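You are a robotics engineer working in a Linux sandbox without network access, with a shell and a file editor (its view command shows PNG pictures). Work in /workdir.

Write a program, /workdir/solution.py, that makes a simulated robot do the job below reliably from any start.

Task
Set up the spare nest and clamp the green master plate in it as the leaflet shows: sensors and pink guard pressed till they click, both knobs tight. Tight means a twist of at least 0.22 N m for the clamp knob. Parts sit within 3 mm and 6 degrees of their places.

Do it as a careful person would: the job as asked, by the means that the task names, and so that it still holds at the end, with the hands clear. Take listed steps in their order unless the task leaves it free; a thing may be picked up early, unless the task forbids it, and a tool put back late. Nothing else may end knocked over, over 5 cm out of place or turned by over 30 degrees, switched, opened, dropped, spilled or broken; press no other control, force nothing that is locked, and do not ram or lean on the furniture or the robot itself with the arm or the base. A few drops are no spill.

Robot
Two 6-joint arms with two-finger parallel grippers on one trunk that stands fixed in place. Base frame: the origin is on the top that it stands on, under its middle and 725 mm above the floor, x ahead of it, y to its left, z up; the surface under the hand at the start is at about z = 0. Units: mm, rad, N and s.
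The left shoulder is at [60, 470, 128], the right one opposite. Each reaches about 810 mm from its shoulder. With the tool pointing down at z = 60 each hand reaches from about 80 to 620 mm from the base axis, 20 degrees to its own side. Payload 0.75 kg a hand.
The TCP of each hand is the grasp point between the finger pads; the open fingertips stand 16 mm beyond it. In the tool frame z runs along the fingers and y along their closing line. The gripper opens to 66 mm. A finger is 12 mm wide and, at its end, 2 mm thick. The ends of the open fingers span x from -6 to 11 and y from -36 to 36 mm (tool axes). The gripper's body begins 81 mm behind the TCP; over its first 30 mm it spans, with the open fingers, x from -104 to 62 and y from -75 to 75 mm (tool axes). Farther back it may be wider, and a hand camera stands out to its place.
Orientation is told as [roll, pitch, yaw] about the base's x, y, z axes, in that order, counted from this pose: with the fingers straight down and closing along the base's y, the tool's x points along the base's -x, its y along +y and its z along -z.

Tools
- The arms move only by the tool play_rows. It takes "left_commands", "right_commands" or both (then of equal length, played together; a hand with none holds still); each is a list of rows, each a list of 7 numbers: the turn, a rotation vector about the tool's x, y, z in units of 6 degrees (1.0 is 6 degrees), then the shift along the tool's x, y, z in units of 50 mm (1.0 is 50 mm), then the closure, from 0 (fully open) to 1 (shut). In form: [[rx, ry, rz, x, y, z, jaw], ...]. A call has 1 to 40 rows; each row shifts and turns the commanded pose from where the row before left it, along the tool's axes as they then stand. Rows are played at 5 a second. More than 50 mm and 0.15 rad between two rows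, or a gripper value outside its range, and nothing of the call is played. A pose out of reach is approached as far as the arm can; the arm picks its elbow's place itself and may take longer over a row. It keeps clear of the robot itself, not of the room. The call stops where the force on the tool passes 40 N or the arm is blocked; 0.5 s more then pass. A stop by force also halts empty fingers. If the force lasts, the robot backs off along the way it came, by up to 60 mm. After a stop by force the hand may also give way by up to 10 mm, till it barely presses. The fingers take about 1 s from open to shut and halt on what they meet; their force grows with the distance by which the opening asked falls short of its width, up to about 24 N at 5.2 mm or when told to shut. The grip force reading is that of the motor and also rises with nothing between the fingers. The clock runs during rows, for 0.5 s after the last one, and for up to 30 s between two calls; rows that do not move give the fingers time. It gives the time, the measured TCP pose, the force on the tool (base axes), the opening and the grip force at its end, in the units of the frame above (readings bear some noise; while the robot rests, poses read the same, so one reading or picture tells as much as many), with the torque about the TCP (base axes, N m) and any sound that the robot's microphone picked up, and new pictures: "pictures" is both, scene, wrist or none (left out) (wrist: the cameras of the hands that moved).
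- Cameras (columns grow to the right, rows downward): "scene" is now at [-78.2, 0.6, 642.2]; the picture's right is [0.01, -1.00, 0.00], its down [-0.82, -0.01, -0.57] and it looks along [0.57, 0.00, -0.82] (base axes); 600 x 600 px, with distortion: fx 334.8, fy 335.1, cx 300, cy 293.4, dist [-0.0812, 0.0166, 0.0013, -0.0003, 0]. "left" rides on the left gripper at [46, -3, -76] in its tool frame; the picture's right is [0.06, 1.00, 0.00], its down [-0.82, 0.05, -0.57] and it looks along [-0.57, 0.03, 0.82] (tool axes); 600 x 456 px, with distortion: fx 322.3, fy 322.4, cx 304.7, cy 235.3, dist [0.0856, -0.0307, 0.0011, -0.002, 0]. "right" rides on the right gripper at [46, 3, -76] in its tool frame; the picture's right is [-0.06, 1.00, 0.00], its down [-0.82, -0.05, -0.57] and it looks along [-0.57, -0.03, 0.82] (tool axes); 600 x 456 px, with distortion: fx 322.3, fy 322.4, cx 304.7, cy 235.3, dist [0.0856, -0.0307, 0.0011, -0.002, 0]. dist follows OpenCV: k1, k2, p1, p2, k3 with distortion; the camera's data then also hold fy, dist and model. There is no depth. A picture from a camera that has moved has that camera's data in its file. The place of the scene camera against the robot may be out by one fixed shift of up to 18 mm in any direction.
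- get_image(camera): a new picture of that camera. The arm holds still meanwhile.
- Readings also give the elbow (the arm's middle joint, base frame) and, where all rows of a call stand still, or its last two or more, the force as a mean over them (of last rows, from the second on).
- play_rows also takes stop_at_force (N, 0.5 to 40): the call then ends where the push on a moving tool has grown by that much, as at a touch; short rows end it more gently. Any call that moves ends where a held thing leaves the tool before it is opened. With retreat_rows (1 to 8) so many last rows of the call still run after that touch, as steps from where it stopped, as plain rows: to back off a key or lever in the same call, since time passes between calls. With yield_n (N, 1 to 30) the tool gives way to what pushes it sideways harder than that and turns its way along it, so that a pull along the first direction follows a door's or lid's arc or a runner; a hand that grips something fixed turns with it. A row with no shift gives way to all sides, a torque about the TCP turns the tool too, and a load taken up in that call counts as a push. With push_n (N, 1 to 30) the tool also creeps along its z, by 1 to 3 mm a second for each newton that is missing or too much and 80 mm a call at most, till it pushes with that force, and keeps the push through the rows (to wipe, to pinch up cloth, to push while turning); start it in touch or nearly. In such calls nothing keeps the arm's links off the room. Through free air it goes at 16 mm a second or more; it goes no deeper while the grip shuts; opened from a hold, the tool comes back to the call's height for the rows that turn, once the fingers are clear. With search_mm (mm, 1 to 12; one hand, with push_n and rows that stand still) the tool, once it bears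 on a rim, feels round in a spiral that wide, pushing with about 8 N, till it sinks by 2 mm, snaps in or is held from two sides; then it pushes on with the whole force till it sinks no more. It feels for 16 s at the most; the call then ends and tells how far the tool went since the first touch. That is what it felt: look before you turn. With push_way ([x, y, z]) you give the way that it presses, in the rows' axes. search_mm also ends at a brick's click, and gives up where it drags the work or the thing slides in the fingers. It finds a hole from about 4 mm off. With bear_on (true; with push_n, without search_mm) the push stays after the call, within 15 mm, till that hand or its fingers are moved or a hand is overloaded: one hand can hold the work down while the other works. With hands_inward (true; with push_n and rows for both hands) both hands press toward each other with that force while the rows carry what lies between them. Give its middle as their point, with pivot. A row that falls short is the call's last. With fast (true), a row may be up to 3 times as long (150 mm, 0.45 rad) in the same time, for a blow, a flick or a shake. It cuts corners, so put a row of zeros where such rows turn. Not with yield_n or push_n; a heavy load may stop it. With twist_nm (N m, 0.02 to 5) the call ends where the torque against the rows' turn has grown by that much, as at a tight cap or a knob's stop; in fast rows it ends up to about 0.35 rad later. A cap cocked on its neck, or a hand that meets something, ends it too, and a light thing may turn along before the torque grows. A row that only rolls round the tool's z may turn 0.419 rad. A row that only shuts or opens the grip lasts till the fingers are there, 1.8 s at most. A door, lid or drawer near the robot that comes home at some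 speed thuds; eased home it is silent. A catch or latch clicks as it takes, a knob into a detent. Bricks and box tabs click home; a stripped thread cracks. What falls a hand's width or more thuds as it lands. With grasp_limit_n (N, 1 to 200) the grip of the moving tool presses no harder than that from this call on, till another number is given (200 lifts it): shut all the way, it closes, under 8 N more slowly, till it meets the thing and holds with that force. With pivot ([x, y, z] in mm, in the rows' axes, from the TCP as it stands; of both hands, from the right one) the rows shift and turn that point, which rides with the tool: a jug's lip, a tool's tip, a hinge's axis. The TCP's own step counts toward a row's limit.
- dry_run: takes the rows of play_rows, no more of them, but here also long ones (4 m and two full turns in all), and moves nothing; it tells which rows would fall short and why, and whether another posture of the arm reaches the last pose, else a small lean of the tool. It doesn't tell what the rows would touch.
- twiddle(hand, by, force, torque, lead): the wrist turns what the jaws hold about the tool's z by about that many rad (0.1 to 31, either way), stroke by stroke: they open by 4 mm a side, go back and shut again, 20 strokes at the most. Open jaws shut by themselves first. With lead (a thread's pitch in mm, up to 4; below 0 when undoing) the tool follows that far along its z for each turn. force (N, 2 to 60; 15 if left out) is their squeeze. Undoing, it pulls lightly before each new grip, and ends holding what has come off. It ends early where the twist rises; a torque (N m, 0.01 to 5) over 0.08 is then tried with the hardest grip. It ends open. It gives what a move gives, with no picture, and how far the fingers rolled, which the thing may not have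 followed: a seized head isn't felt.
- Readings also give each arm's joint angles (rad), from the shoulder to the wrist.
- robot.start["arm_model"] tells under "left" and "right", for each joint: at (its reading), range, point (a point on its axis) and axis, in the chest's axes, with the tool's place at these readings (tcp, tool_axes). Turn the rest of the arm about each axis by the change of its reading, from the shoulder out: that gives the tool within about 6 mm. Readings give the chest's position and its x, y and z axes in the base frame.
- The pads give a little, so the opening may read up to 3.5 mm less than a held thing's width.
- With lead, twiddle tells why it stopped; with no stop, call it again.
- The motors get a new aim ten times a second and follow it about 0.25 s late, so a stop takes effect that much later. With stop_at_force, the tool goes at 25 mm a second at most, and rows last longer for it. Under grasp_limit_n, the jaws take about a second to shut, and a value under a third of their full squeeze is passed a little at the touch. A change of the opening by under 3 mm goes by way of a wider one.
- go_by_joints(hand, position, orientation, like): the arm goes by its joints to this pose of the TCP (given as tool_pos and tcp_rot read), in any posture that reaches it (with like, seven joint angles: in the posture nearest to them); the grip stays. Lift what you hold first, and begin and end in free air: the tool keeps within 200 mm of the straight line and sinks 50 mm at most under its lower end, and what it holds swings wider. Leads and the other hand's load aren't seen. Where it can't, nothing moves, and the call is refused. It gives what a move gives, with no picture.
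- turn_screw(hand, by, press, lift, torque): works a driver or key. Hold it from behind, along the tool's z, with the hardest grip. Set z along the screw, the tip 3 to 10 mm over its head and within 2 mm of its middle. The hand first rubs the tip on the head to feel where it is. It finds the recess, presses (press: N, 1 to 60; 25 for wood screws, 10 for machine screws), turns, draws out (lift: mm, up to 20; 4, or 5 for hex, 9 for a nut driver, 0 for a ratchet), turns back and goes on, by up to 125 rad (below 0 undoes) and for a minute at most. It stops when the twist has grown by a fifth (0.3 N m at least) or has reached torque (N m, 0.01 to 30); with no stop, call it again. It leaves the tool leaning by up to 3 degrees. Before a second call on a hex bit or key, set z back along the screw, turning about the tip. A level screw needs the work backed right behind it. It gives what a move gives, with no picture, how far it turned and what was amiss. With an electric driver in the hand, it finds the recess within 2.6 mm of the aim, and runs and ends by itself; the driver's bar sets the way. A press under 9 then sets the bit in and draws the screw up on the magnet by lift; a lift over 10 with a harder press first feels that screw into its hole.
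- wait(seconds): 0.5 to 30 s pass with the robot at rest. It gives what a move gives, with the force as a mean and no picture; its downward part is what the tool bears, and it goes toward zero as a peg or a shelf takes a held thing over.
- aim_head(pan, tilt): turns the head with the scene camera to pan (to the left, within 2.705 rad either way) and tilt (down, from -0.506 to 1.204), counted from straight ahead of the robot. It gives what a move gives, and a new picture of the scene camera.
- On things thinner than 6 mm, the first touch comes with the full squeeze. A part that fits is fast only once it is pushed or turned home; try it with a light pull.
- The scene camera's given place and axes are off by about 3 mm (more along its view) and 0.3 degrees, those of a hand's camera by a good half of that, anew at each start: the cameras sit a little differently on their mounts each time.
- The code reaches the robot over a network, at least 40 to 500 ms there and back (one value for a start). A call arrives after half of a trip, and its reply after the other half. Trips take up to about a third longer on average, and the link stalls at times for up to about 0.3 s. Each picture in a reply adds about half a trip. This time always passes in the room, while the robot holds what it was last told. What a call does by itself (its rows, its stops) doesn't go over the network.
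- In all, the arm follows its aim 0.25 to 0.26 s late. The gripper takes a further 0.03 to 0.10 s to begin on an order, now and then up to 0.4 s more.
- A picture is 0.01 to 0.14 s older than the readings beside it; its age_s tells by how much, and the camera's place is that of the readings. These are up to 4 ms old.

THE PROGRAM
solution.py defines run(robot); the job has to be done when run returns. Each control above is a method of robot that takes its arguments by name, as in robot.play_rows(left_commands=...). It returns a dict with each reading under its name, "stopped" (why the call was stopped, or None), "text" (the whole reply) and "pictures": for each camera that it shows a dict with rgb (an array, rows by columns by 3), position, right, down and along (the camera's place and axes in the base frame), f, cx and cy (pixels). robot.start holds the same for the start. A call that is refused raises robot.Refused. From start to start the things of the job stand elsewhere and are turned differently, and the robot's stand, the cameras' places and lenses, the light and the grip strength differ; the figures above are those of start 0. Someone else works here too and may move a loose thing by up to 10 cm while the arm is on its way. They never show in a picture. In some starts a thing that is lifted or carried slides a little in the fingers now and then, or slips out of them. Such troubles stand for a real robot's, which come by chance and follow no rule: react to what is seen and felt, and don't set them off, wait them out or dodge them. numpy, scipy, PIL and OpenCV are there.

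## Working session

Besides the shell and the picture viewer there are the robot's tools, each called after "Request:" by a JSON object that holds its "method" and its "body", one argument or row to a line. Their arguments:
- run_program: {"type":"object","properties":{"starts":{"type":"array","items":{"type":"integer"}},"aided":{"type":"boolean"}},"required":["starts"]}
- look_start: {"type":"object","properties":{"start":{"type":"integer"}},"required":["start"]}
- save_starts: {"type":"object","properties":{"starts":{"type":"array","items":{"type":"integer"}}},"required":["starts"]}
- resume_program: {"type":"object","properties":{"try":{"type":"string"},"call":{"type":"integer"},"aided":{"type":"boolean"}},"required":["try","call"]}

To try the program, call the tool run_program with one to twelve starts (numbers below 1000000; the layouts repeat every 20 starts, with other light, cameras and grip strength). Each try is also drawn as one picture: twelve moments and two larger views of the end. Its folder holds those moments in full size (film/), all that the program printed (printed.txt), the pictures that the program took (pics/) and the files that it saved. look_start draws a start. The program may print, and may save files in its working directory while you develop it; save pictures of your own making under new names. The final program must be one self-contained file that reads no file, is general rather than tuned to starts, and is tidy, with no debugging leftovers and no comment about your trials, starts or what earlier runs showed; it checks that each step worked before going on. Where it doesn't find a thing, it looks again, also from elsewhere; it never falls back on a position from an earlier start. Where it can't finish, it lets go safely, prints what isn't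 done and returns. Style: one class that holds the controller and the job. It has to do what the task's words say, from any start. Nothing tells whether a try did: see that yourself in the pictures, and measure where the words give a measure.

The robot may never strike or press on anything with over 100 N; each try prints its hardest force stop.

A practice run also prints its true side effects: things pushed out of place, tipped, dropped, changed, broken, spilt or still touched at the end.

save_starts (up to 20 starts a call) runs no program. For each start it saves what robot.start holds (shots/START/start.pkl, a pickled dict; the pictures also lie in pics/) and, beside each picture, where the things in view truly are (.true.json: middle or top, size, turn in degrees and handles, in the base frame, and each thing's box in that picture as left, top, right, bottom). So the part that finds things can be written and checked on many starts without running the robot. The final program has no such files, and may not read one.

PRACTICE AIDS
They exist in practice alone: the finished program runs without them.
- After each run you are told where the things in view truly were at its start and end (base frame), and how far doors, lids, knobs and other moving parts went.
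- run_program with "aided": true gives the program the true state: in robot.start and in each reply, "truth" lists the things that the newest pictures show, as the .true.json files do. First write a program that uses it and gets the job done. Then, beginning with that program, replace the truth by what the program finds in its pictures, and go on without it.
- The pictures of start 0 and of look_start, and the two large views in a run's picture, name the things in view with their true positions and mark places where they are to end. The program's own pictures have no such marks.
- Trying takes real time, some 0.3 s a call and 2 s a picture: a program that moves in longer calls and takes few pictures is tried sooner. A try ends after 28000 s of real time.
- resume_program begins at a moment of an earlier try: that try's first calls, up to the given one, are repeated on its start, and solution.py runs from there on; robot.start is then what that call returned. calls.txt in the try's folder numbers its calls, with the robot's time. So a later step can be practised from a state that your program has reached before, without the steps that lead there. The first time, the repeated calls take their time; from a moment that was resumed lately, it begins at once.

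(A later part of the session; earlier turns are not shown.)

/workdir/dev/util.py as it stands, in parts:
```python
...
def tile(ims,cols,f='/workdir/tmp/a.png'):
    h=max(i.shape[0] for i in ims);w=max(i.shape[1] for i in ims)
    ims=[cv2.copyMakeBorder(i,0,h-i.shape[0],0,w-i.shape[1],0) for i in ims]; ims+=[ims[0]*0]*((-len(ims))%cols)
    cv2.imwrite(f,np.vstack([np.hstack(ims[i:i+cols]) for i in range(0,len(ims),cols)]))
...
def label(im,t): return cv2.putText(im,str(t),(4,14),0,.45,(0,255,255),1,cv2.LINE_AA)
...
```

```bash
cd /workdir; export OMP_NUM_THREADS=1; cat > tmp/s7.py <<'E'
exec(open('/workdir/dev/util.py').read())
ims=[]
for d in sorted(glob.glob('/workdir/runs/026_*')):
    im=cv2.imread(sorted(glob.glob(d+'/film/*.png'))[-1]); s=im.shape[0]/600
    ims.append(label(cv2.resize(im[int(160*s):int(360*s),int(180*s):int(400*s)],(330,300),interpolation=cv2.INTER_CUBIC),d[-3:]))
for r in ('186','187'):
    F=sorted(glob.glob(f'/workdir/runs/026_start{r}/pics/*.png'),key=lambda x:int(x.split('/')[-1].split('_')[0]))
    ims.append(label(cv2.resize(np.ascontiguousarray(cv2.imread(F[-1])[::-1,::-1][:,50:550]),(330,300)),r+' hand'))
tile(ims,4)
E
python tmp/s7.py; head -3 runs/026_start180/calls.txt | cut -c1-200; grep -ci "pop\|thud\|crack" runs/026_*/calls.txt; grep -n -i "stopp" runs/026_start180/calls.txt | head -8 | cut -c1-200; cmp solution.py runs/026_start199/solution.py && echo same
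```

```text
1 1.8 s play_rows
2 2.0 s get_image
3 6.3 s play_rows
runs/026_start180/calls.txt:0
runs/026_start181/calls.txt:0
runs/026_start182/calls.txt:0
runs/026_start183/calls.txt:0
runs/026_start184/calls.txt:0
runs/026_start186/calls.txt:0
runs/026_start187/calls.txt:0
runs/026_start188/calls.txt:0
runs/026_start190/calls.txt:0
runs/026_start199/calls.txt:0
same
```

View /workdir/tmp/a.png

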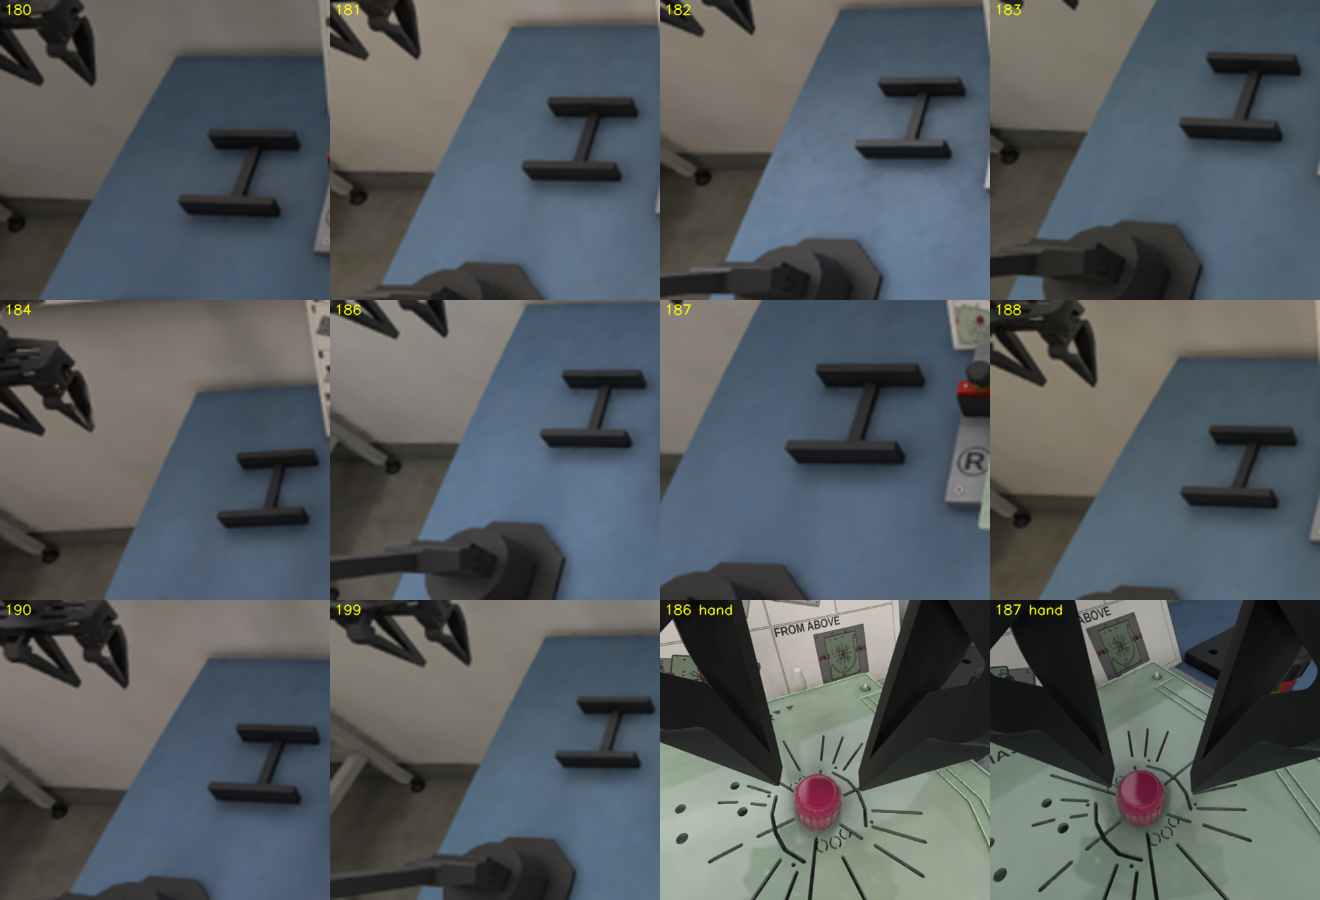

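```bash
cd /workdir && export OMP_NUM_THREADS=1; cat > tmp/s7.py <<'E'
exec(open('/workdir/dev/util.py').read())
ims=[]
for d in sorted(glob.glob('/workdir/runs/026_*')):
    im=cv2.imread(sorted(glob.glob(d+'/film/*.png'))[-1]); b,g,r=np.moveaxis(im.astype(int),-1,0)
    m=cv2.erode(((g>r+4)&(g>b+8)).astype('u1'),np.ones((5,5))); y,x=np.median(np.argwhere(m),0).astype(int)
    ims.append(label(cv2.resize(im[y-65:y+65,x-80:x+80],(400,325),interpolation=cv2.INTER_CUBIC),d[-3:]))
tile(ims,4)
E
python tmp/s7.py; sed -n 1,14p solution.py; grep -n -i "start [0-9]\|trial\|debug\|earlier run\|layout\|truth" solution.py | cut -c1-140; grep -c "^class " solution.py
```

```text
"""Sets up the spare nest and clamps the master plate in it, in the order of the leaflet.

Units are mm, rad, N and s. Poses are 4 x 4 matrices. The work frame is the robot's base frame
as the scene camera sees it, with the bench at z = 0. Both arms are calibrated on the nest's own
markings, and every part is measured with the hand cameras before and after it is moved.
"""
import re
from itertools import chain, product
from types import SimpleNamespace

import cv2
import numpy as np
from scipy.optimize import least_squares
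from scipy.spatial.transform import Rotation
476:        def misses(trial):
477:            trial_pose = nudged(origin, trial) @ local
478:            return np.concatenate([((project(view, carry(trial_pose, points)) - pixels) * normals).sum(1)
1303:                  key=lambda trial: trial.count)
1
```

View /workdir/tmp/a.png

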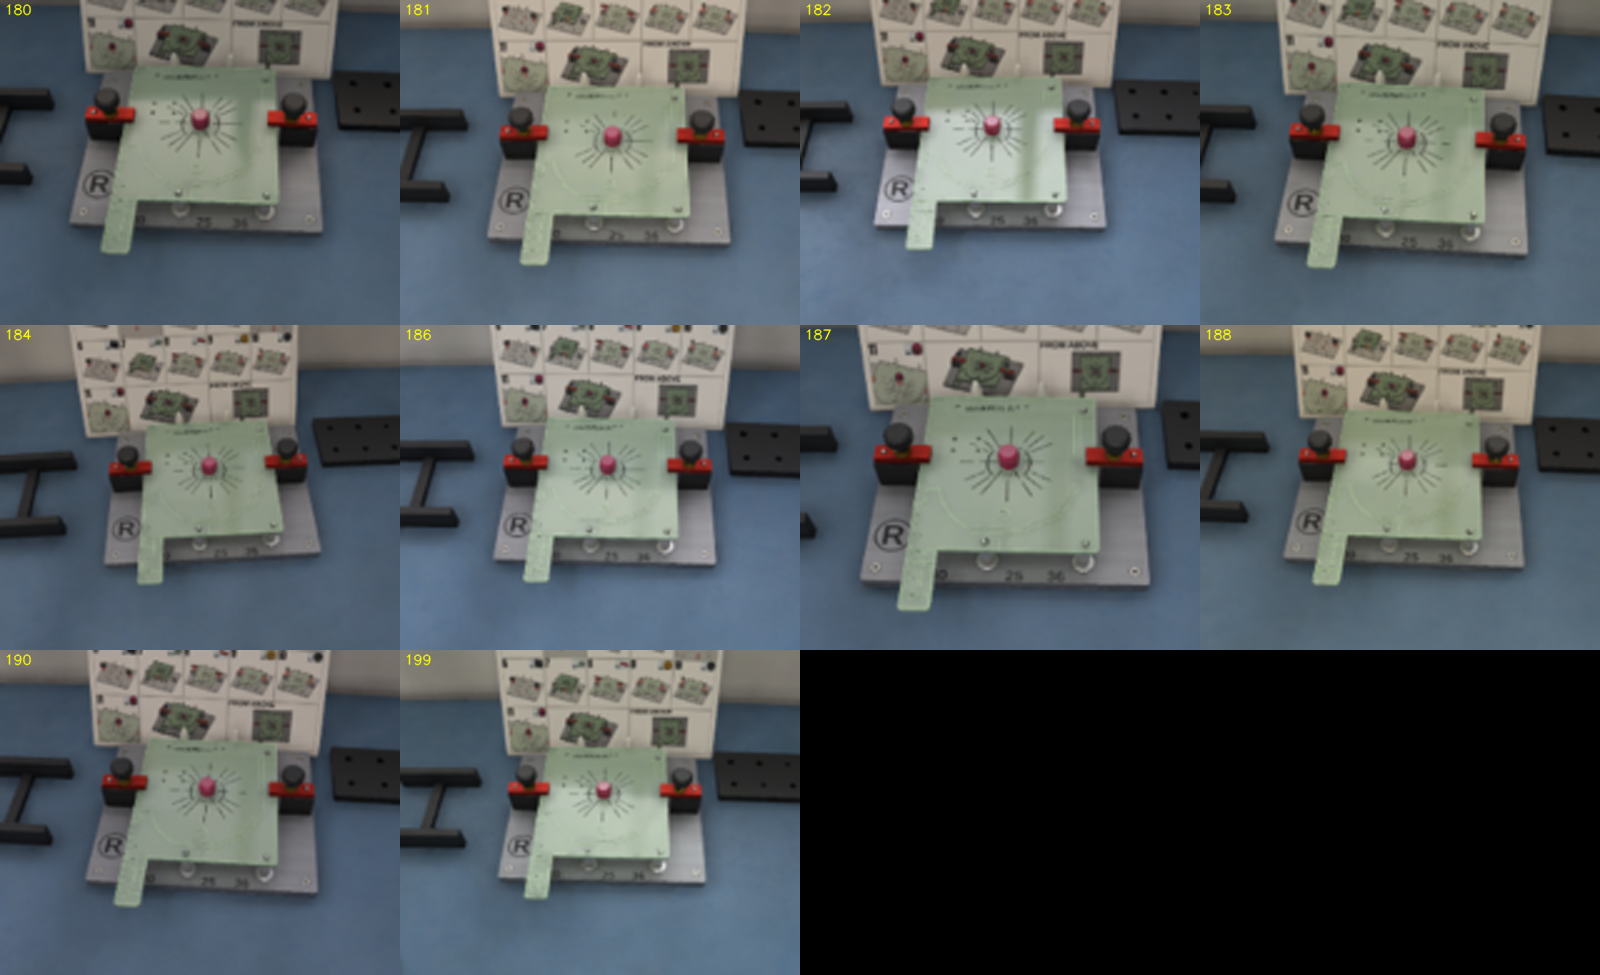

